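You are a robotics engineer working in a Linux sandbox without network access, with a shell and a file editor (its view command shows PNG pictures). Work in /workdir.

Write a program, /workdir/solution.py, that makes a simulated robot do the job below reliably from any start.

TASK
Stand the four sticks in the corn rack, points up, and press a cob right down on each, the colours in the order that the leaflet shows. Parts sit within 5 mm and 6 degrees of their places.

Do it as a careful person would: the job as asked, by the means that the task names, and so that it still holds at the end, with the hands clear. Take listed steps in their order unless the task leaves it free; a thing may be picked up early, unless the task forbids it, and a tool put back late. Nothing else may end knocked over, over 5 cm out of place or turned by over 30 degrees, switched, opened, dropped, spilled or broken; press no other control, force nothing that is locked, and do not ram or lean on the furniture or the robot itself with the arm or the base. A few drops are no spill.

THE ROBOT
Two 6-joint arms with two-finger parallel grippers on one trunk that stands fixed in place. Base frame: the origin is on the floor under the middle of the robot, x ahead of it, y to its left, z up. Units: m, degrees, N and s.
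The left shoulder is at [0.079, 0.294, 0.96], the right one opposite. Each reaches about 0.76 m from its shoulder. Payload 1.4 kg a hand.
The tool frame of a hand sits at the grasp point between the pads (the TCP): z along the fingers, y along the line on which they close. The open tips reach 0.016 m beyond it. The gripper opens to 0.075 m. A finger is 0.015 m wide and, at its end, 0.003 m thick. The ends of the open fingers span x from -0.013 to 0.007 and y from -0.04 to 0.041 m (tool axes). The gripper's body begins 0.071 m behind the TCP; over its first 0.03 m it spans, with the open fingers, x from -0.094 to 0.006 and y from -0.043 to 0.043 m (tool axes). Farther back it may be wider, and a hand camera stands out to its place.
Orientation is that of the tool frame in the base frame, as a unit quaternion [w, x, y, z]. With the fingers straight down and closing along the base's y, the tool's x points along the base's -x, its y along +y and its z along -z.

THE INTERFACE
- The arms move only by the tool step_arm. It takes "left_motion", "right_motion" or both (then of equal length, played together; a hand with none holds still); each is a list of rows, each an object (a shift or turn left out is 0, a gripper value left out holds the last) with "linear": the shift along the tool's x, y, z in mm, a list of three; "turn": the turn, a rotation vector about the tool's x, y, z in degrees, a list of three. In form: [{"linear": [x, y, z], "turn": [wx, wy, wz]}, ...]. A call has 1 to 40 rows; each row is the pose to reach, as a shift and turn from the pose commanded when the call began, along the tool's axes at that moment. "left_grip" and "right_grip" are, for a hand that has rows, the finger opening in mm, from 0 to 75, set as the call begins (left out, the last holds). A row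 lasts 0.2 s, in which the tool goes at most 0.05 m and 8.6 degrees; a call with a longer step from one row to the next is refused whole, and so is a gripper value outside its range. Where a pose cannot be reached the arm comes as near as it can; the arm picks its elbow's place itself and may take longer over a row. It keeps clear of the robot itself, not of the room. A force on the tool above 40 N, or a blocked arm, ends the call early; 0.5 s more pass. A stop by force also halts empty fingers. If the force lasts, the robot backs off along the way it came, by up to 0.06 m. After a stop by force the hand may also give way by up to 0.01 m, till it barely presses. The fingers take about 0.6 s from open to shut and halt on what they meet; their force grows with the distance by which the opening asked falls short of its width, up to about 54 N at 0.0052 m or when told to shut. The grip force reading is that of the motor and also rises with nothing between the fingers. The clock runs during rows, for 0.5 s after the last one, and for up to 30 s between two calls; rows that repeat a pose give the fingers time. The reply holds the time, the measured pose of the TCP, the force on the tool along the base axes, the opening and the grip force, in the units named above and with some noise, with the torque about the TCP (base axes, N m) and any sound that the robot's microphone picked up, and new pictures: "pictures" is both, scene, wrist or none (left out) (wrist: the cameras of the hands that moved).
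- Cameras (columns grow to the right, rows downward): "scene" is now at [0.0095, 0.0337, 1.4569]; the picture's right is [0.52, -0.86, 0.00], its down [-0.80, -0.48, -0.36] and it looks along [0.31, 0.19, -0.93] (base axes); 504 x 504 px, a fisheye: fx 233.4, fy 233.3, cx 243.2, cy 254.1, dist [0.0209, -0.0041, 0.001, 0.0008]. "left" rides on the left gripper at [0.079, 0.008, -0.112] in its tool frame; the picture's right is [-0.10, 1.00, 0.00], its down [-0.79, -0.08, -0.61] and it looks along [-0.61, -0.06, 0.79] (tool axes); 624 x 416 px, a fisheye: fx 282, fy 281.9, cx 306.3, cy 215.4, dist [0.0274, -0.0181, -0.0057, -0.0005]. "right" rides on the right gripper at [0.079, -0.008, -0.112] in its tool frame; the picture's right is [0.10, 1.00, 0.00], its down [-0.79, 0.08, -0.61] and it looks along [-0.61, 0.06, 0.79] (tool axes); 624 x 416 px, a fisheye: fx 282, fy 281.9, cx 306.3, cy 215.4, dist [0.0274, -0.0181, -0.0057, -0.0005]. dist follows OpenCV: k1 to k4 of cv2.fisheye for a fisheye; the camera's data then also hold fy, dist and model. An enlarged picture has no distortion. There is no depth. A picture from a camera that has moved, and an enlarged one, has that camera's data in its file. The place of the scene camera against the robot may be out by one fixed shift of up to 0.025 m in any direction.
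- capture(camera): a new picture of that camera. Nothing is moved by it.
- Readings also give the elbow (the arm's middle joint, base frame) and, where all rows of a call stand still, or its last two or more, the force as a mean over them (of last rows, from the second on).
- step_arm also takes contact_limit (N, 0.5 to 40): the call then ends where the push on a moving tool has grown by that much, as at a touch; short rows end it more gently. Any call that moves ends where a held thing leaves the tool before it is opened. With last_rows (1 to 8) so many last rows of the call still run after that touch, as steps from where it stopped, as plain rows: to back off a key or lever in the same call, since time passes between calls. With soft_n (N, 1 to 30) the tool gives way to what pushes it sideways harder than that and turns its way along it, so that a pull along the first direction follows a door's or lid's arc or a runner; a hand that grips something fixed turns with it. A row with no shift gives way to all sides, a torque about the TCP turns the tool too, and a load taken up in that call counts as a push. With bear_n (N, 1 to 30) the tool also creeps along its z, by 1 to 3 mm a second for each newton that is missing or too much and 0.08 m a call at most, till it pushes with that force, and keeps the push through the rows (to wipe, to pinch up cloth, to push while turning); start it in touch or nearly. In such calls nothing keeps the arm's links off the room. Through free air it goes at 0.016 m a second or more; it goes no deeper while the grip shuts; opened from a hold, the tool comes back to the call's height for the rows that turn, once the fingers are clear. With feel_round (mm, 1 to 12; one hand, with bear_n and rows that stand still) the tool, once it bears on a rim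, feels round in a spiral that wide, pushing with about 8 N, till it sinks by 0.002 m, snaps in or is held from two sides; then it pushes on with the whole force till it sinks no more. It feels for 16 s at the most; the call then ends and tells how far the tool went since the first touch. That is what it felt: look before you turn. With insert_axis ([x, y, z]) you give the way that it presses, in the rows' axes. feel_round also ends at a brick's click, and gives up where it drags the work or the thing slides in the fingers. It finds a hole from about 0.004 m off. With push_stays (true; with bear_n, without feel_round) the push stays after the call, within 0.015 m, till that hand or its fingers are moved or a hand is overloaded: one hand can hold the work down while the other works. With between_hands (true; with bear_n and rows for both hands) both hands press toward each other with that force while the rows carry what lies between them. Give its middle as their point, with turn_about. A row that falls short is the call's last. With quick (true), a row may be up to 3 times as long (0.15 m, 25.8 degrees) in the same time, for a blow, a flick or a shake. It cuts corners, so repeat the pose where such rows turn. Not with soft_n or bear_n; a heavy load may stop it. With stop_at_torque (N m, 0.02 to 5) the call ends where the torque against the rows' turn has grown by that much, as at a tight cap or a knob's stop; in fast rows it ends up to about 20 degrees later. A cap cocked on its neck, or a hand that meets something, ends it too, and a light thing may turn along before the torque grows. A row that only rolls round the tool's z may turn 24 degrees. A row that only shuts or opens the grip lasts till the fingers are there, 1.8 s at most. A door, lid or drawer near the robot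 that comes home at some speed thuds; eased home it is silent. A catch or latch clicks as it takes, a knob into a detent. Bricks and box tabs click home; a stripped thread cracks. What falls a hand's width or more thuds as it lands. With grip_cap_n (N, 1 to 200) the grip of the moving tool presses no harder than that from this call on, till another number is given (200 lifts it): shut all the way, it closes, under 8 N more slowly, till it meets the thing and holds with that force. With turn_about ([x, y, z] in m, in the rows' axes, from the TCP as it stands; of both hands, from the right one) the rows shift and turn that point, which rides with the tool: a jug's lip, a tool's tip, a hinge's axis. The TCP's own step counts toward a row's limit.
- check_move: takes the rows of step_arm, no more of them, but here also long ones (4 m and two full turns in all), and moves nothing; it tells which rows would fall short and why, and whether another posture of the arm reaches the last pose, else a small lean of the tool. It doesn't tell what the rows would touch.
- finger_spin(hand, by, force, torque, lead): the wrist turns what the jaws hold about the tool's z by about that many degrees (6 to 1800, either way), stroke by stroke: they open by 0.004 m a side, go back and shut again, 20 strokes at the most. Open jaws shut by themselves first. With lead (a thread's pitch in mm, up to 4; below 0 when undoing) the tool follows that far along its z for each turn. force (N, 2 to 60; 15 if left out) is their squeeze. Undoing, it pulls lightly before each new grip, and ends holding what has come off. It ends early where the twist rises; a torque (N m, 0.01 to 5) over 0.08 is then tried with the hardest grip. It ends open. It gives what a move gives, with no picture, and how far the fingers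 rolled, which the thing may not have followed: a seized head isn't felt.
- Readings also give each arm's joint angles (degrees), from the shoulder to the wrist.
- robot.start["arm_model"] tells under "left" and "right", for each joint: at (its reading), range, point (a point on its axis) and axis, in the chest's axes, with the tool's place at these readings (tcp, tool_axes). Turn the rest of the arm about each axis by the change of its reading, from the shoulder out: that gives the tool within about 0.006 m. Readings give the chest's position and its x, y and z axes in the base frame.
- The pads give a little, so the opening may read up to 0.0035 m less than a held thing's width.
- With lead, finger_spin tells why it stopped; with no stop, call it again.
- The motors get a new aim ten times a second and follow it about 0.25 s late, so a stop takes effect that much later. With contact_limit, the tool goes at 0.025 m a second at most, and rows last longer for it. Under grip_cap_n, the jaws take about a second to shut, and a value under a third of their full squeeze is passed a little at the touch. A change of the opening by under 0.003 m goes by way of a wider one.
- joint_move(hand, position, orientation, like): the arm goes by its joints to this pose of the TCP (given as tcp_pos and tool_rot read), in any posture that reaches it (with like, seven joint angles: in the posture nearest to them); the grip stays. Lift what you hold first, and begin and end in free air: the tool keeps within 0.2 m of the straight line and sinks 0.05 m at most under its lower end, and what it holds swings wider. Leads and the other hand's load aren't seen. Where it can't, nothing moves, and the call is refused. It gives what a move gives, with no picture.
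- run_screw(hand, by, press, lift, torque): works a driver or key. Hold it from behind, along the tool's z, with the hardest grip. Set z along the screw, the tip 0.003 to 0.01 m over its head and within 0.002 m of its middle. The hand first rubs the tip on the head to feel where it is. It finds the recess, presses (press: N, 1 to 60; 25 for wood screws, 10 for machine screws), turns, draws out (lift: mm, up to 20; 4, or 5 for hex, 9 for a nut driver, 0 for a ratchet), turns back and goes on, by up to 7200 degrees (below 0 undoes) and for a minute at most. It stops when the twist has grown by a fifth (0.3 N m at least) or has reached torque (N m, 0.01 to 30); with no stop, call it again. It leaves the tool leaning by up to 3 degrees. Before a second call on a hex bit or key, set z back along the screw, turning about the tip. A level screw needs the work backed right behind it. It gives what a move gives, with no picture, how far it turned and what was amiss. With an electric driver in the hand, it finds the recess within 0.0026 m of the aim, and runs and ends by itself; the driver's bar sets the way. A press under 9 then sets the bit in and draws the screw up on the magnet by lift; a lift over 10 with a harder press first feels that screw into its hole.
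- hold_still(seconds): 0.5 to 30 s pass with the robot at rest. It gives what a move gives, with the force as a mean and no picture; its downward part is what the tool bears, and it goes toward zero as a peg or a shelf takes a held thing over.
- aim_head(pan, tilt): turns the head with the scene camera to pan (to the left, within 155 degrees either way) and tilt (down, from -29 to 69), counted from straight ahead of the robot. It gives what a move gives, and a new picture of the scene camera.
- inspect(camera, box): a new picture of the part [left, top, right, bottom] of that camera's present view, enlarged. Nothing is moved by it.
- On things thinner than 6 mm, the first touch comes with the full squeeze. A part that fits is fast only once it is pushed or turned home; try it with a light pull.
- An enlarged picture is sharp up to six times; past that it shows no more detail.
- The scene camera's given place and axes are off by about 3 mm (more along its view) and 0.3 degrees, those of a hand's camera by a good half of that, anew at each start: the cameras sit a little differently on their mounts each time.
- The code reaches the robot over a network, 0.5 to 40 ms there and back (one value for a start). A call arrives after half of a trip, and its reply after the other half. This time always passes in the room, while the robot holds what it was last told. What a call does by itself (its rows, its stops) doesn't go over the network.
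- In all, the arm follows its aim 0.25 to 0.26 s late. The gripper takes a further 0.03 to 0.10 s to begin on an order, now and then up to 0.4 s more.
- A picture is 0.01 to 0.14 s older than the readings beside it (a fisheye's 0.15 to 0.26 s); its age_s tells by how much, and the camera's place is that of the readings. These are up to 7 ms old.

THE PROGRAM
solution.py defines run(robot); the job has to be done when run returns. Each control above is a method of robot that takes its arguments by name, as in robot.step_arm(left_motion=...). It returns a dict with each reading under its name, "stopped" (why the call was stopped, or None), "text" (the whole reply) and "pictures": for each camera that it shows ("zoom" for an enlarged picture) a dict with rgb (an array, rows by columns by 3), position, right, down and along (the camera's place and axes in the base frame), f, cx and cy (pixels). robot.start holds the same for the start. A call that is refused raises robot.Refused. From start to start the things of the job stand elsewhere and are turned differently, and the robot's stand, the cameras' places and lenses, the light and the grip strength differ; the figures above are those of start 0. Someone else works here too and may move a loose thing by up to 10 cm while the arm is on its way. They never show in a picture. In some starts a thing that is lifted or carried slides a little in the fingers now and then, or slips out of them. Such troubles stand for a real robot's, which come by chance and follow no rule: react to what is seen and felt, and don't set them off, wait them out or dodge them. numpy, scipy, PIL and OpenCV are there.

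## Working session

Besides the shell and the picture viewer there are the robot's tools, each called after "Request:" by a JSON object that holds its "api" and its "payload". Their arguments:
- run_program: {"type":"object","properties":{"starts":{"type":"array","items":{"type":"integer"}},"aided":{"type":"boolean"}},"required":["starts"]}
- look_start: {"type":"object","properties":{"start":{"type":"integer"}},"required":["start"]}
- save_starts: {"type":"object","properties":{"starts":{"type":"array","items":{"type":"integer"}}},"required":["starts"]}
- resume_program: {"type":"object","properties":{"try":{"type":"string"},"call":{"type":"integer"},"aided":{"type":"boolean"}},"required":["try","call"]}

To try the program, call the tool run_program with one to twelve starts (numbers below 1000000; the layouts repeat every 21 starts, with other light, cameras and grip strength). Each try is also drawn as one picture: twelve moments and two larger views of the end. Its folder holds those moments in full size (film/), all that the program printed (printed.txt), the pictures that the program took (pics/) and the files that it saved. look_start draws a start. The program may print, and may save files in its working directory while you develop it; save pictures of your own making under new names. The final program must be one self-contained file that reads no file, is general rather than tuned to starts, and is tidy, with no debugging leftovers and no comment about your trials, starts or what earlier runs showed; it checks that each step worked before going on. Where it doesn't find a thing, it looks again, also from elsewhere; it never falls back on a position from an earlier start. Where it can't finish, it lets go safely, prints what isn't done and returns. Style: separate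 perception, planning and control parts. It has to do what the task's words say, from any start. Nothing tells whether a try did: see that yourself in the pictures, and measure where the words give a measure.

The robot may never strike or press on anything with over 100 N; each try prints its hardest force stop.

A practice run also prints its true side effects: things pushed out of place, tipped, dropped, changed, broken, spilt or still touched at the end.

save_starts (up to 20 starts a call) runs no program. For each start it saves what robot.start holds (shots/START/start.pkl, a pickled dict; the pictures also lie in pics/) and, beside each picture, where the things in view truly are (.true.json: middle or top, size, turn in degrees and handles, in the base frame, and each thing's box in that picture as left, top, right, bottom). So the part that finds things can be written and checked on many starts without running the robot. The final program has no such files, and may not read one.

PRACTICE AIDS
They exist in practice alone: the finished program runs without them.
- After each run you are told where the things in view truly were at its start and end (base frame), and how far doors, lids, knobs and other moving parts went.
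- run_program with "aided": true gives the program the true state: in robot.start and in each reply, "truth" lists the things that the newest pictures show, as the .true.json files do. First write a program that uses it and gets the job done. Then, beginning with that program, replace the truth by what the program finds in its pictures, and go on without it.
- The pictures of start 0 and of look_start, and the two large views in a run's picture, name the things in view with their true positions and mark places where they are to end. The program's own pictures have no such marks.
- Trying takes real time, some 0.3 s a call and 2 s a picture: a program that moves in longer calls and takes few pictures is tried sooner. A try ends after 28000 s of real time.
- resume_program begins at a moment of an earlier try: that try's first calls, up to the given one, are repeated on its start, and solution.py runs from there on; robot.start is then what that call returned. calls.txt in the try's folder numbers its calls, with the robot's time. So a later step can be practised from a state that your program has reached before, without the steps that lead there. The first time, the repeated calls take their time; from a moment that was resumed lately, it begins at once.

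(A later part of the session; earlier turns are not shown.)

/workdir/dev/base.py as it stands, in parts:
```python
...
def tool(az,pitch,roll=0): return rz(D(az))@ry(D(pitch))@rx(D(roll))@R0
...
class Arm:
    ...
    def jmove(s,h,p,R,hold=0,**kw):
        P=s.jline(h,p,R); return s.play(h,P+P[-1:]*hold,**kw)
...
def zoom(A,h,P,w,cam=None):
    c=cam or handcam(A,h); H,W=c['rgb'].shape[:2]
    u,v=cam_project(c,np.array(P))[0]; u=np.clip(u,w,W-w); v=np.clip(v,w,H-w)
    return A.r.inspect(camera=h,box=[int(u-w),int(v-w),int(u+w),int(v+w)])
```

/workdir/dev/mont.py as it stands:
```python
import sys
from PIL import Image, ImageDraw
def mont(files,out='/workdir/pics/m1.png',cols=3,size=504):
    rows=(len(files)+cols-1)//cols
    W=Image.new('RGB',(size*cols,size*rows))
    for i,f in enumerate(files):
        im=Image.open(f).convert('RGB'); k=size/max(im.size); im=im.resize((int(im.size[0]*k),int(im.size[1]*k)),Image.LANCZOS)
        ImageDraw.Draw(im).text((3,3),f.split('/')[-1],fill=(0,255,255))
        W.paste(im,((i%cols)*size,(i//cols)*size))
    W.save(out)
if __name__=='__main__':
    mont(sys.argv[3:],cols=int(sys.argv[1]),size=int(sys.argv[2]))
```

Request:
{"api": "run_program", "payload": {"starts": [6,7], "aided": true}}

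```text
start 6: the program crashed; ended at 27 s after 32 calls; force stops 0; side effects: none; picture: runs/007_start6/film.png
truly, at the start (base frame, m): corn rack middle [0.7, 0.03, 0.762], turned -90.0 degrees; corn stick middle [0.475, -0.125, 0.759], turned -100.0 degrees; corn stick middle [0.469, -0.158, 0.759], turned -100.0 degrees; corn stick middle [0.463, -0.192, 0.759], turned -100.0 degrees; corn stick middle [0.457, -0.225, 0.759], turned -100.0 degrees; yellow corn cob middle [0.526, 0.08, 0.765], turned -92.0 degrees; purple corn cob middle [0.531, 0.234, 0.765], turned -92.0 degrees; white corn cob middle [0.523, 0.003, 0.765], turned -92.0 degrees; red corn cob middle [0.529, 0.157, 0.765], turned -92.0 degrees; cob tray middle [0.527, 0.119, 0.747], turned -92.0 degrees; stick rest middle [0.463, -0.175, 0.748], turned -100.0 degrees
truly, at the end (base frame, m): corn rack middle [0.7, 0.03, 0.762], turned -90.0 degrees; corn stick middle [0.475, -0.125, 0.759], turned -100.0 degrees; corn stick middle [0.469, -0.158, 0.759], turned -100.0 degrees; corn stick middle [0.463, -0.192, 0.759], turned -100.0 degrees; corn stick middle [0.457, -0.225, 0.759], turned -100.0 degrees; yellow corn cob middle [0.526, 0.08, 0.765], turned -92.0 degrees; purple corn cob middle [0.531, 0.234, 0.765], turned -92.0 degrees; white corn cob middle [0.523, 0.003, 0.765], turned -92.0 degrees; red corn cob middle [0.529, 0.157, 0.765], turned -92.0 degrees; cob tray middle [0.527, 0.119, 0.747], turned -92.0 degrees; stick rest middle [0.463, -0.175, 0.748], turned -100.0 degrees
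 -1.5, 1.2]
l   0.8 [-0.11 -0.74 -0.42 -0.29 -0.22 -0.4 ] [0.8, -0.8, 2.2]
l   1.2 [-0.07 -0.91  0.12 -0.59 -0.3  -0.36] [-2.1, -0.2, 0.3]
l   1.6 [ 0.01 -1.03  0.17 -0.77 -0.56 -0.25] [-3.4, 0.4, 0.7]
l   2.0 [ 0.06 -0.91  0.16 -0.41 -0.62 -0.23] [-5.7, -0.4, 0.4]
l   2.4 [-0.09 -1.06 -0.06 -0.39 -0.38 -0.45] [0.6, 0.1, 2.2]
l   2.8 [-0.15 -1.17  0.48 -0.57 -0.55 -0.08] [-1.0, 0.5, 1.9]
l   3.2 [-0.21 -1.21  0.38 -0.85 -0.37 -0.26] [-1.1, -0.9, 1.3]
l   2.8 [ 0.05 -0.8   0.63 -0.16 -0.21 -0.01] [-5.4, 0.9, -1.2]
l   2.4 [ 0.24 -0.34  0.86  0.2   0.26  0.24] [-4.4, 1.7, -0.2]
l   2.0 [ 0.2  -0.02  0.71  0.3   0.54  0.19] [-3.8, 1.1, -1.1]
l   1.6 [0.35 0.28 0.4  0.43 0.24 0.54] [3.3, -0.6, -0.8]
l   1.2 [0.14 0.67 0.74 0.36 0.79 0.18] [2.1, -0.2, -0.8]
l   0.8 [0.33 0.91 0.74 0.46 0.48 0.27] [-0.8, 1.6, -2.4]
l   0.4 [0.37 1.01 0.42 0.35 0.33 0.33] [-2.8, 0.1, -3.1]
l   0.0 [0.38 1.17 0.35 0.59 0.25 0.23] [-0.3, 0.3, -1.9]
l  -0.4 [0.41 1.19 0.24 0.62 0.26 0.48] [4.1, -0.5, -1.1]
l  -0.8 [0.45 0.98 0.41 0.81 0.24 0.3 ] [1.1, 0.4, -2.0]
l  -1.2 [0.46 0.78 0.6  0.79 0.27 0.13] [-0.8, 1.7, -2.1]
l  -1.6 [0.31 0.66 0.79 0.57 0.27 0.18] [4.1, -0.4, -1.8]
l  -1.2 [ 0.    0.36  0.33 -0.12  0.05 -0.13] [-1.7, -0.3, -0.8]
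l  -0.8 [-0.13 -0.01 -0.14 -0.38 -0.4  -0.31] [2.9, -1.1, 1.6]
l  -0.4 [-0.17 -0.43 -0.26 -0.5  -0.17 -0.22] [3.0, -0.6, 1.1]
l   0.0 [-0.16 -0.68 -0.54 -0.4  -0.26 -0.33] [0.0, -0.6, 1.4]
l   0.4 [-0.19 -0.72 -0.38 -0.44 -0.3  -0.33] [-0.3, -0.1, 2.7]
l   0.8 [-0.08 -0.74  0.08 -0.43 -0.22 -0.25] [-5.7, 1.2, -1.4]
l   1.2 [-0.22 -0.93 -0.23 -0.47 -0.16 -0.42] [-0.1, -0.3, 1.0]
l   1.6 [-0.24 -0.94 -0.33 -0.35 -0.18 -0.41] [-0.8, 0.8, 1.0]
l   1.6 [-0.26 -0.92 -0.19 -0.45 -0.16 -0.42] [-0.9, -0.7, 2.3]
l   1.6 [-0.25 -0.92 -0.17 -0.47 -0.17 -0.42] [0.7, -0.4, 0.5]
Traceback (most recent call last):
  File "solution.py", line 102, in run
    r=A.play(h,[fk(h,q0+D(cur+(v-cur)*(i+1)/n)) for i in range(n)]); cur=v
  File "solution.py", line 62, in play
    r=s.r.step_arm(**a,**kw); s.last=r
Refused: row 1 steps farther than a row can; nothing moved

start 7: the program crashed; ended at 26 s after 32 calls; force stops 0; side effects: none; picture: runs/007_start7/film.png
truly, at the start (base frame, m): corn rack middle [0.582, 0.124, 0.762], turned -84.0 degrees; corn stick middle [0.408, -0.084, 0.759], turned -72.0 degrees; corn stick middle [0.419, -0.116, 0.759], turned -72.0 degrees; corn stick middle [0.429, -0.149, 0.759], turned -72.0 degrees; corn stick middle [0.439, -0.181, 0.759], turned -72.0 degrees; yellow corn cob middle [0.396, 0.182, 0.765], turned -89.0 degrees; purple corn cob middle [0.394, 0.336, 0.765], turned -89.0 degrees; white corn cob middle [0.397, 0.105, 0.765], turned -89.0 degrees; red corn cob middle [0.395, 0.259, 0.765], turned -89.0 degrees; cob tray middle [0.395, 0.221, 0.747], turned -89.0 degrees; stick rest middle [0.421, -0.133, 0.748], turned -72.0 degrees
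truly, at the end (base frame, m): corn rack middle [0.582, 0.124, 0.762], turned -84.0 degrees; corn stick middle [0.408, -0.084, 0.759], turned -72.0 degrees; corn stick middle [0.419, -0.116, 0.759], turned -72.0 degrees; corn stick middle [0.429, -0.149, 0.759], turned -72.0 degrees; corn stick middle [0.439, -0.181, 0.759], turned -72.0 degrees; yellow corn cob middle [0.396, 0.182, 0.765], turned -89.0 degrees; purple corn cob middle [0.394, 0.336, 0.765], turned -89.0 degrees; white corn cob middle [0.397, 0.105, 0.765], turned -89.0 degrees; red corn cob middle [0.395, 0.259, 0.765], turned -89.0 degrees; stick rest middle [0.421, -0.133, 0.748], turned -72.0 degrees; cob tray middle [0.395, 0.221, 0.747], turned -89.0 degrees; corn leaflet middle [0.809, -0.171, 0.873], turned -91.0 degrees
.0, -0.5]
l   0.8 [-0.06 -0.57 -0.58 -0.02 -0.36 -0.05] [-2.2, -0.4, 0.7]
l   1.2 [-0.2  -0.84 -0.31 -0.37 -0.25 -0.31] [0.5, -0.5, 2.9]
l   1.6 [-0.13 -1.07 -0.21 -0.19 -0.37 -0.42] [1.5, -0.2, 2.2]
l   2.0 [-0.1  -0.77 -0.39 -0.15 -0.48 -0.3 ] [-1.5, -0.4, 1.5]
l   2.4 [-0.12 -0.56 -0.91  0.15 -0.52 -0.43] [0.5, -1.5, 0.5]
l   2.8 [-0.18 -0.68 -0.63 -0.11 -0.21 -0.42] [-1.8, 0.0, 1.0]
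l   3.2 [ 0.04 -0.66 -0.77 -0.26 -0.79 -0.23] [0.3, 0.4, 1.6]
l   2.8 [ 0.25 -0.31 -0.22  0.04 -0.23  0.07] [-2.6, -0.1, -0.1]
l   2.4 [ 0.43 -0.    0.22  0.34 -0.06  0.4 ] [-1.6, 0.9, -0.9]
l   2.0 [0.18 0.41 0.24 0.43 0.3  0.16] [4.3, -0.6, -0.5]
l   1.6 [0.13 0.75 0.73 0.29 0.59 0.08] [-1.0, 0.3, -1.0]
l   1.2 [0.29 0.88 0.98 0.01 0.38 0.49] [-2.8, 1.1, -1.2]
l   0.8 [0.31 0.9  0.7  0.09 0.09 0.32] [1.6, 0.4, -1.4]
l   0.4 [0.19 0.97 0.95 0.13 0.36 0.43] [0.6, 0.0, -1.9]
l   0.0 [-0.01  1.05  0.55  0.66  0.5  -0.02] [0.1, 0.4, -4.0]
l  -0.4 [ 0.09  1.29 -0.02  0.62  0.55  0.35] [-1.1, 0.4, -1.6]
l  -0.8 [0.36 1.   0.42 0.36 0.27 0.39] [0.0, -0.1, -3.5]
l  -1.2 [0.17 1.12 0.54 0.46 0.54 0.43] [-0.2, -0.6, -2.0]
l  -1.6 [0.09 1.12 0.42 0.64 0.5  0.25] [-0.6, 0.6, -2.0]
l  -1.2 [-0.09  0.55  0.08  0.12  0.01  0.01] [5.8, -1.1, -1.2]
l  -0.8 [-0.25  0.2  -0.24 -0.08 -0.27 -0.23] [3.1, -0.3, 1.2]
l  -0.4 [-0.03 -0.13  0.06 -0.52 -0.42 -0.27] [1.2, -0.5, 0.2]
l   0.0 [-0.11 -0.53 -0.05 -0.63 -0.42 -0.4 ] [3.2, -1.5, 1.5]
l   0.4 [-0.27 -0.86 -0.15 -0.53 -0.17 -0.45] [4.5, -0.2, 0.6]
l   0.8 [-0.23 -0.9  -0.01 -0.6  -0.4  -0.22] [-4.0, 0.1, 0.6]
l   1.2 [-0.28 -0.89 -0.09 -0.98 -0.46 -0.5 ] [-1.4, -0.9, 1.2]
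l   1.6 [-0.39 -1.07  0.09 -1.15 -0.19 -0.4 ] [-0.7, 0.0, 0.2]
l   1.6 [-0.45 -0.94 -0.06 -0.87 -0.05 -0.39] [0.3, -0.4, 1.2]
l   1.6 [-0.44 -0.93 -0.05 -0.89 -0.06 -0.38] [-0.4, -0.7, 0.9]
Traceback (most recent call last):
  File "solution.py", line 102, in run
    r=A.play(h,[fk(h,q0+D(cur+(v-cur)*(i+1)/n)) for i in range(n)]); cur=v
  File "solution.py", line 62, in play
    r=s.r.step_arm(**a,**kw); s.last=r
Refused: row 1 steps farther than a row can; nothing moved
```

```bash
cd /workdir/dev; cat > exp4.py <<'E'
def run(robot):
    A=Arm(robot); log=[]
    A.jmove('left',[0.24,0.42,1.0],tool(25,85))
    A.jmove('right',[0.24,-0.3,1.0],tool(0,85),hold=3)
    r=robot.aim_head(pan=0,tilt=48); c=r['pictures']['scene']; log.append(r)
    log.append(zoom(A,'scene',[0.62,0,0.76],120,c))
    for P,w in (([0.66,0.07,0.76],62),([0.49,0.17,0.76],66),([0.5,-0.17,0.76],62),([0.82,-0.17,0.87],70)):
        log.append(zoom(A,'scene',P,w,c))
    for t in r['truth']:
        if 'leaflet' in t['name']: print(t)
    pickle.dump(log,open('log.pkl','wb'))
E
cat base.py exp4.py > ../solution.py
```

```text
(no output)
```

Request:
{"api": "run_program", "payload": {"starts": [0,1,2,3,5,9,10,18,20], "aided": true}}

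```text
start 0: the program ran to its end; ended at 6 s after 8 calls; force stops 0; side effects: none; picture: runs/008_start0/film.png
truly, at the start (base frame, m): corn rack middle [0.7, 0.052, 0.762], turned -90.0 degrees; corn stick middle [0.555, -0.131, 0.759], turned -91.0 degrees; corn stick middle [0.554, -0.165, 0.759], turned -91.0 degrees; corn stick middle [0.553, -0.199, 0.759], turned -91.0 degrees; corn stick middle [0.552, -0.233, 0.759], turned -91.0 degrees; yellow corn cob middle [0.516, 0.13, 0.765], turned -90.0 degrees; purple corn cob middle [0.516, 0.284, 0.765], turned -90.0 degrees; white corn cob middle [0.515, 0.053, 0.765], turned -90.0 degrees; red corn cob middle [0.516, 0.207, 0.765], turned -90.0 degrees; cob tray middle [0.516, 0.169, 0.747], turned -90.0 degrees; stick rest middle [0.551, -0.182, 0.748], turned -91.0 degrees
truly, at the end (base frame, m): corn rack middle [0.7, 0.052, 0.762], turned -90.0 degrees; corn stick middle [0.555, -0.131, 0.759], turned -91.0 degrees; corn stick middle [0.554, -0.165, 0.759], turned -91.0 degrees; corn stick middle [0.553, -0.199, 0.759], turned -91.0 degrees; corn stick middle [0.552, -0.233, 0.759], turned -91.0 degrees; yellow corn cob middle [0.516, 0.13, 0.765], turned -90.0 degrees; purple corn cob middle [0.516, 0.284, 0.765], turned -90.0 degrees; white corn cob middle [0.515, 0.053, 0.765], turned -90.0 degrees; red corn cob middle [0.516, 0.207, 0.765], turned -90.0 degrees; stick rest middle [0.551, -0.182, 0.748], turned -91.0 degrees

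start 1: the program ran to its end; ended at 6 s after 8 calls; force stops 0; side effects: none; picture: runs/008_start1/film.png
truly, at the start (base frame, m): corn rack middle [0.587, 0.151, 0.762], turned -91.0 degrees; corn stick middle [0.507, -0.093, 0.759], turned -64.0 degrees; corn stick middle [0.522, -0.123, 0.759], turned -64.0 degrees; corn stick middle [0.537, -0.154, 0.759], turned -64.0 degrees; corn stick middle [0.551, -0.185, 0.759], turned -64.0 degrees; yellow corn cob middle [0.408, 0.194, 0.765], turned -88.0 degrees; purple corn cob middle [0.404, 0.348, 0.765], turned -88.0 degrees; white corn cob middle [0.411, 0.117, 0.765], turned -88.0 degrees; red corn cob middle [0.406, 0.271, 0.765], turned -88.0 degrees; cob tray middle [0.407, 0.233, 0.747], turned -88.0 degrees; stick rest middle [0.527, -0.14, 0.748], turned -64.0 degrees
truly, at the end (base frame, m): corn rack middle [0.587, 0.151, 0.762], turned -91.0 degrees; corn stick middle [0.507, -0.093, 0.759], turned -64.0 degrees; corn stick middle [0.522, -0.123, 0.759], turned -64.0 degrees; corn stick middle [0.537, -0.154, 0.759], turned -64.0 degrees; corn stick middle [0.551, -0.185, 0.759], turned -64.0 degrees; yellow corn cob middle [0.408, 0.194, 0.765], turned -88.0 degrees; purple corn cob middle [0.404, 0.348, 0.765], turned -88.0 degrees; white corn cob middle [0.411, 0.117, 0.765], turned -88.0 degrees; red corn cob middle [0.406, 0.271, 0.765], turned -88.0 degrees; cob tray middle [0.407, 0.233, 0.747], turned -88.0 degrees; stick rest middle [0.527, -0.14, 0.748], turned -64.0 degrees

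start 2: the program ran to its end; ended at 7 s after 8 calls; force stops 0; side effects: none; picture: runs/008_start2/film.png
truly, at the start (base frame, m): corn rack middle [0.584, 0.101, 0.762], turned -88.0 degrees; corn stick middle [0.516, -0.116, 0.759], turned -120.0 degrees; corn stick middle [0.499, -0.146, 0.759], turned -120.0 degrees; corn stick middle [0.482, -0.175, 0.759], turned -120.0 degrees; corn stick middle [0.465, -0.205, 0.759], turned -120.0 degrees; yellow corn cob middle [0.409, 0.198, 0.765], turned -90.0 degrees; purple corn cob middle [0.41, 0.352, 0.765], turned -90.0 degrees; white corn cob middle [0.408, 0.121, 0.765], turned -90.0 degrees; red corn cob middle [0.409, 0.275, 0.765], turned -90.0 degrees; cob tray middle [0.409, 0.237, 0.747], turned -90.0 degrees; stick rest middle [0.488, -0.159, 0.748], turned -120.0 degrees
truly, at the end (base frame, m): corn rack middle [0.584, 0.101, 0.762], turned -88.0 degrees; corn stick middle [0.516, -0.116, 0.759], turned -120.0 degrees; corn stick middle [0.499, -0.146, 0.759], turned -120.0 degrees; corn stick middle [0.482, -0.175, 0.759], turned -120.0 degrees; corn stick middle [0.465, -0.205, 0.759], turned -120.0 degrees; yellow corn cob middle [0.409, 0.198, 0.765], turned -90.0 degrees; purple corn cob middle [0.41, 0.352, 0.765], turned -90.0 degrees; white corn cob middle [0.408, 0.121, 0.765], turned -90.0 degrees; red corn cob middle [0.409, 0.275, 0.765], turned -90.0 degrees; cob tray middle [0.409, 0.237, 0.747], turned -90.0 degrees; stick rest middle [0.488, -0.159, 0.748], turned -120.0 degrees

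start 3: the program ran to its end; ended at 5 s after 8 calls; force stops 0; side effects: none; picture: runs/008_start3/film.png
truly, at the start (base frame, m): corn rack middle [0.75, 0.08, 0.762], turned -90.0 degrees; corn stick middle [0.536, -0.105, 0.759], turned -78.0 degrees; corn stick middle [0.543, -0.138, 0.759], turned -78.0 degrees; corn stick middle [0.55, -0.171, 0.759], turned -78.0 degrees; corn stick middle [0.557, -0.205, 0.759], turned -78.0 degrees; yellow corn cob middle [0.57, 0.113, 0.765], turned -84.0 degrees; purple corn cob middle [0.554, 0.266, 0.765], turned -84.0 degrees; white corn cob middle [0.578, 0.036, 0.765], turned -84.0 degrees; red corn cob middle [0.562, 0.19, 0.765], turned -84.0 degrees; stick rest middle [0.543, -0.155, 0.748], turned -78.0 degrees
truly, at the end (base frame, m): corn rack middle [0.75, 0.08, 0.762], turned -90.0 degrees; corn stick middle [0.536, -0.105, 0.759], turned -78.0 degrees; corn stick middle [0.543, -0.138, 0.759], turned -78.0 degrees; corn stick middle [0.55, -0.171, 0.759], turned -78.0 degrees; corn stick middle [0.557, -0.205, 0.759], turned -78.0 degrees; yellow corn cob middle [0.57, 0.113, 0.765], turned -84.0 degrees; purple corn cob middle [0.554, 0.266, 0.765], turned -84.0 degrees; white corn cob middle [0.578, 0.036, 0.765], turned -84.0 degrees; red corn cob middle [0.562, 0.19, 0.765], turned -84.0 degrees; stick rest middle [0.543, -0.155, 0.748], turned -78.0 degrees

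start 5: the program ran to its end; ended at 6 s after 8 calls; force stops 0; side effects: none; picture: runs/008_start5/film.png
truly, at the start (base frame, m): corn rack middle [0.721, 0.19, 0.762], turned 166.0 degrees; corn stick middle [0.439, -0.013, 0.759], turned -86.0 degrees; corn stick middle [0.441, -0.046, 0.759], turned -86.0 degrees; corn stick middle [0.443, -0.08, 0.759], turned -86.0 degrees; corn stick middle [0.446, -0.114, 0.759], turned -86.0 degrees; yellow corn cob middle [0.449, 0.195, 0.765], turned -89.0 degrees; purple corn cob middle [0.446, 0.349, 0.765], turned -89.0 degrees; white corn cob middle [0.45, 0.118, 0.765], turned -89.0 degrees; red corn cob middle [0.448, 0.272, 0.765], turned -89.0 degrees; stick rest middle [0.439, -0.064, 0.748], turned -86.0 degrees; cob tray middle [0.448, 0.233, 0.747], turned -89.0 degrees
truly, at the end (base frame, m): corn rack middle [0.721, 0.19, 0.762], turned 166.0 degrees; corn stick middle [0.439, -0.013, 0.759], turned -86.0 degrees; corn stick middle [0.441, -0.046, 0.759], turned -86.0 degrees; corn stick middle [0.443, -0.08, 0.759], turned -86.0 degrees; corn stick middle [0.446, -0.114, 0.759], turned -86.0 degrees; yellow corn cob middle [0.449, 0.195, 0.765], turned -89.0 degrees; purple corn cob middle [0.446, 0.349, 0.765], turned -89.0 degrees; white corn cob middle [0.45, 0.118, 0.765], turned -89.0 degrees; red corn cob middle [0.448, 0.272, 0.765], turned -89.0 degrees; cob tray middle [0.448, 0.233, 0.747], turned -89.0 degrees; stick rest middle [0.439, -0.064, 0.748], turned -86.0 degrees

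start 9: the program ran to its end; ended at 8 s after 8 calls; force stops 0; side effects: none; picture: runs/008_start9/film.png
truly, at the start (base frame, m): corn rack middle [0.743, -0.081, 0.762], turned -89.0 degrees; corn stick middle [0.555, -0.226, 0.759], turned -107.0 degrees; corn stick middle [0.545, -0.258, 0.759], turned -107.0 degrees; corn stick middle [0.534, -0.291, 0.759], turned -107.0 degrees; corn stick middle [0.524, -0.323, 0.759], turned -107.0 degrees; yellow corn cob middle [0.562, -0.005, 0.765], turned -89.0 degrees; purple corn cob middle [0.558, 0.149, 0.765], turned -89.0 degrees; white corn cob middle [0.564, -0.082, 0.765], turned -89.0 degrees; red corn cob middle [0.56, 0.072, 0.765], turned -89.0 degrees; cob tray middle [0.561, 0.034, 0.747], turned -89.0 degrees; stick rest middle [0.537, -0.274, 0.748], turned -107.0 degrees
truly, at the end (base frame, m): corn rack middle [0.743, -0.081, 0.762], turned -89.0 degrees; corn stick middle [0.555, -0.226, 0.759], turned -107.0 degrees; corn stick middle [0.545, -0.258, 0.759], turned -107.0 degrees; corn stick middle [0.534, -0.291, 0.759], turned -107.0 degrees; corn stick middle [0.524, -0.323, 0.759], turned -107.0 degrees; yellow corn cob middle [0.562, -0.005, 0.765], turned -89.0 degrees; purple corn cob middle [0.558, 0.149, 0.765], turned -89.0 degrees; white corn cob middle [0.564, -0.082, 0.765], turned -89.0 degrees; red corn cob middle [0.56, 0.072, 0.765], turned -89.0 degrees; stick rest middle [0.537, -0.274, 0.748], turned -107.0 degrees

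start 10: the program ran to its end; ended at 7 s after 8 calls; force stops 0; side effects: none; picture: runs/008_start10/film.png
truly, at the start (base frame, m): corn rack middle [0.7, -0.041, 0.762], turned -89.0 degrees; corn stick middle [0.549, -0.209, 0.759], turned -77.0 degrees; corn stick middle [0.557, -0.243, 0.759], turned -77.0 degrees; corn stick middle [0.565, -0.276, 0.759], turned -77.0 degrees; corn stick middle [0.573, -0.309, 0.759], turned -77.0 degrees; yellow corn cob middle [0.525, 0.012, 0.765], turned -88.0 degrees; purple corn cob middle [0.519, 0.166, 0.765], turned -88.0 degrees; white corn cob middle [0.527, -0.065, 0.765], turned -88.0 degrees; red corn cob middle [0.522, 0.089, 0.765], turned -88.0 degrees; cob tray middle [0.523, 0.05, 0.747], turned -88.0 degrees; stick rest middle [0.558, -0.26, 0.748], turned -77.0 degrees
truly, at the end (base frame, m): corn rack middle [0.7, -0.041, 0.762], turned -89.0 degrees; corn stick middle [0.549, -0.209, 0.759], turned -77.0 degrees; corn stick middle [0.557, -0.243, 0.759], turned -77.0 degrees; corn stick middle [0.565, -0.276, 0.759], turned -77.0 degrees; corn stick middle [0.573, -0.309, 0.759], turned -77.0 degrees; yellow corn cob middle [0.525, 0.012, 0.765], turned -88.0 degrees; purple corn cob middle [0.519, 0.166, 0.765], turned -88.0 degrees; white corn cob middle [0.527, -0.065, 0.765], turned -88.0 degrees; red corn cob middle [0.522, 0.089, 0.765], turned -88.0 degrees; stick rest middle [0.558, -0.26, 0.748], turned -77.0 degrees

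start 18: the program ran to its end; ended at 7 s after 8 calls; force stops 0; side effects: none; picture: runs/008_start18/film.png
truly, at the start (base frame, m): corn rack middle [0.746, 0.072, 0.762], turned -88.0 degrees; corn stick middle [0.506, -0.07, 0.759], turned -54.0 degrees; corn stick middle [0.525, -0.098, 0.759], turned -54.0 degrees; corn stick middle [0.545, -0.125, 0.759], turned -54.0 degrees; corn stick middle [0.565, -0.153, 0.759], turned -54.0 degrees; yellow corn cob middle [0.561, 0.126, 0.765], turned -92.0 degrees; purple corn cob middle [0.566, 0.28, 0.765], turned -92.0 degrees; white corn cob middle [0.558, 0.049, 0.765], turned -92.0 degrees; red corn cob middle [0.563, 0.203, 0.765], turned -92.0 degrees; stick rest middle [0.533, -0.113, 0.748], turned -54.0 degrees; cob tray middle [0.562, 0.164, 0.747], turned -92.0 degrees
truly, at the end (base frame, m): corn rack middle [0.746, 0.072, 0.762], turned -88.0 degrees; corn stick middle [0.506, -0.07, 0.759], turned -54.0 degrees; corn stick middle [0.525, -0.098, 0.759], turned -54.0 degrees; corn stick middle [0.545, -0.125, 0.759], turned -54.0 degrees; corn stick middle [0.565, -0.153, 0.759], turned -54.0 degrees; yellow corn cob middle [0.561, 0.126, 0.765], turned -92.0 degrees; purple corn cob middle [0.566, 0.28, 0.765], turned -92.0 degrees; white corn cob middle [0.558, 0.049, 0.765], turned -92.0 degrees; red corn cob middle [0.563, 0.203, 0.765], turned -92.0 degrees; stick rest middle [0.533, -0.113, 0.748], turned -54.0 degrees

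start 20: the program ran to its end; ended at 7 s after 8 calls; force stops 0; side effects: none; picture: runs/008_start20/film.png
truly, at the start (base frame, m): corn rack middle [0.747, 0.092, 0.762], turned -92.0 degrees; corn stick middle [0.554, -0.063, 0.759], turned -110.0 degrees; corn stick middle [0.543, -0.095, 0.759], turned -110.0 degrees; corn stick middle [0.531, -0.127, 0.759], turned -110.0 degrees; corn stick middle [0.52, -0.159, 0.759], turned -110.0 degrees; yellow corn cob middle [0.555, 0.14, 0.765], turned -96.0 degrees; purple corn cob middle [0.571, 0.293, 0.765], turned -96.0 degrees; white corn cob middle [0.547, 0.063, 0.765], turned -96.0 degrees; red corn cob middle [0.563, 0.216, 0.765], turned -96.0 degrees; stick rest middle [0.534, -0.11, 0.748], turned -110.0 degrees; cob tray middle [0.559, 0.178, 0.747], turned -96.0 degrees
truly, at the end (base frame, m): corn rack middle [0.747, 0.092, 0.762], turned -92.0 degrees; corn stick middle [0.554, -0.063, 0.759], turned -110.0 degrees; corn stick middle [0.543, -0.095, 0.759], turned -110.0 degrees; corn stick middle [0.531, -0.127, 0.759], turned -110.0 degrees; corn stick middle [0.52, -0.159, 0.759], turned -110.0 degrees; yellow corn cob middle [0.555, 0.14, 0.765], turned -96.0 degrees; purple corn cob middle [0.571, 0.293, 0.765], turned -96.0 degrees; white corn cob middle [0.547, 0.063, 0.765], turned -96.0 degrees; red corn cob middle [0.563, 0.216, 0.765], turned -96.0 degrees; stick rest middle [0.534, -0.11, 0.748], turned -110.0 degrees
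```

```bash
cd /workdir/dev; python3 mont.py 3 504 $(for s in 1 2 3 5 9 18; do ls ../runs/008_start$s/pics/*zoom.png | sed -n 1p; done); cp ../pics/m1.png ../pics/m2.png;  python3 mont.py 3 420 $(for s in 1 2 3 5 9 18; do ls ../runs/008_start$s/pics/*zoom.png | sed -n 5p; done); cat ../runs/008_start*/printed.txt
```

```text
(no output)
```

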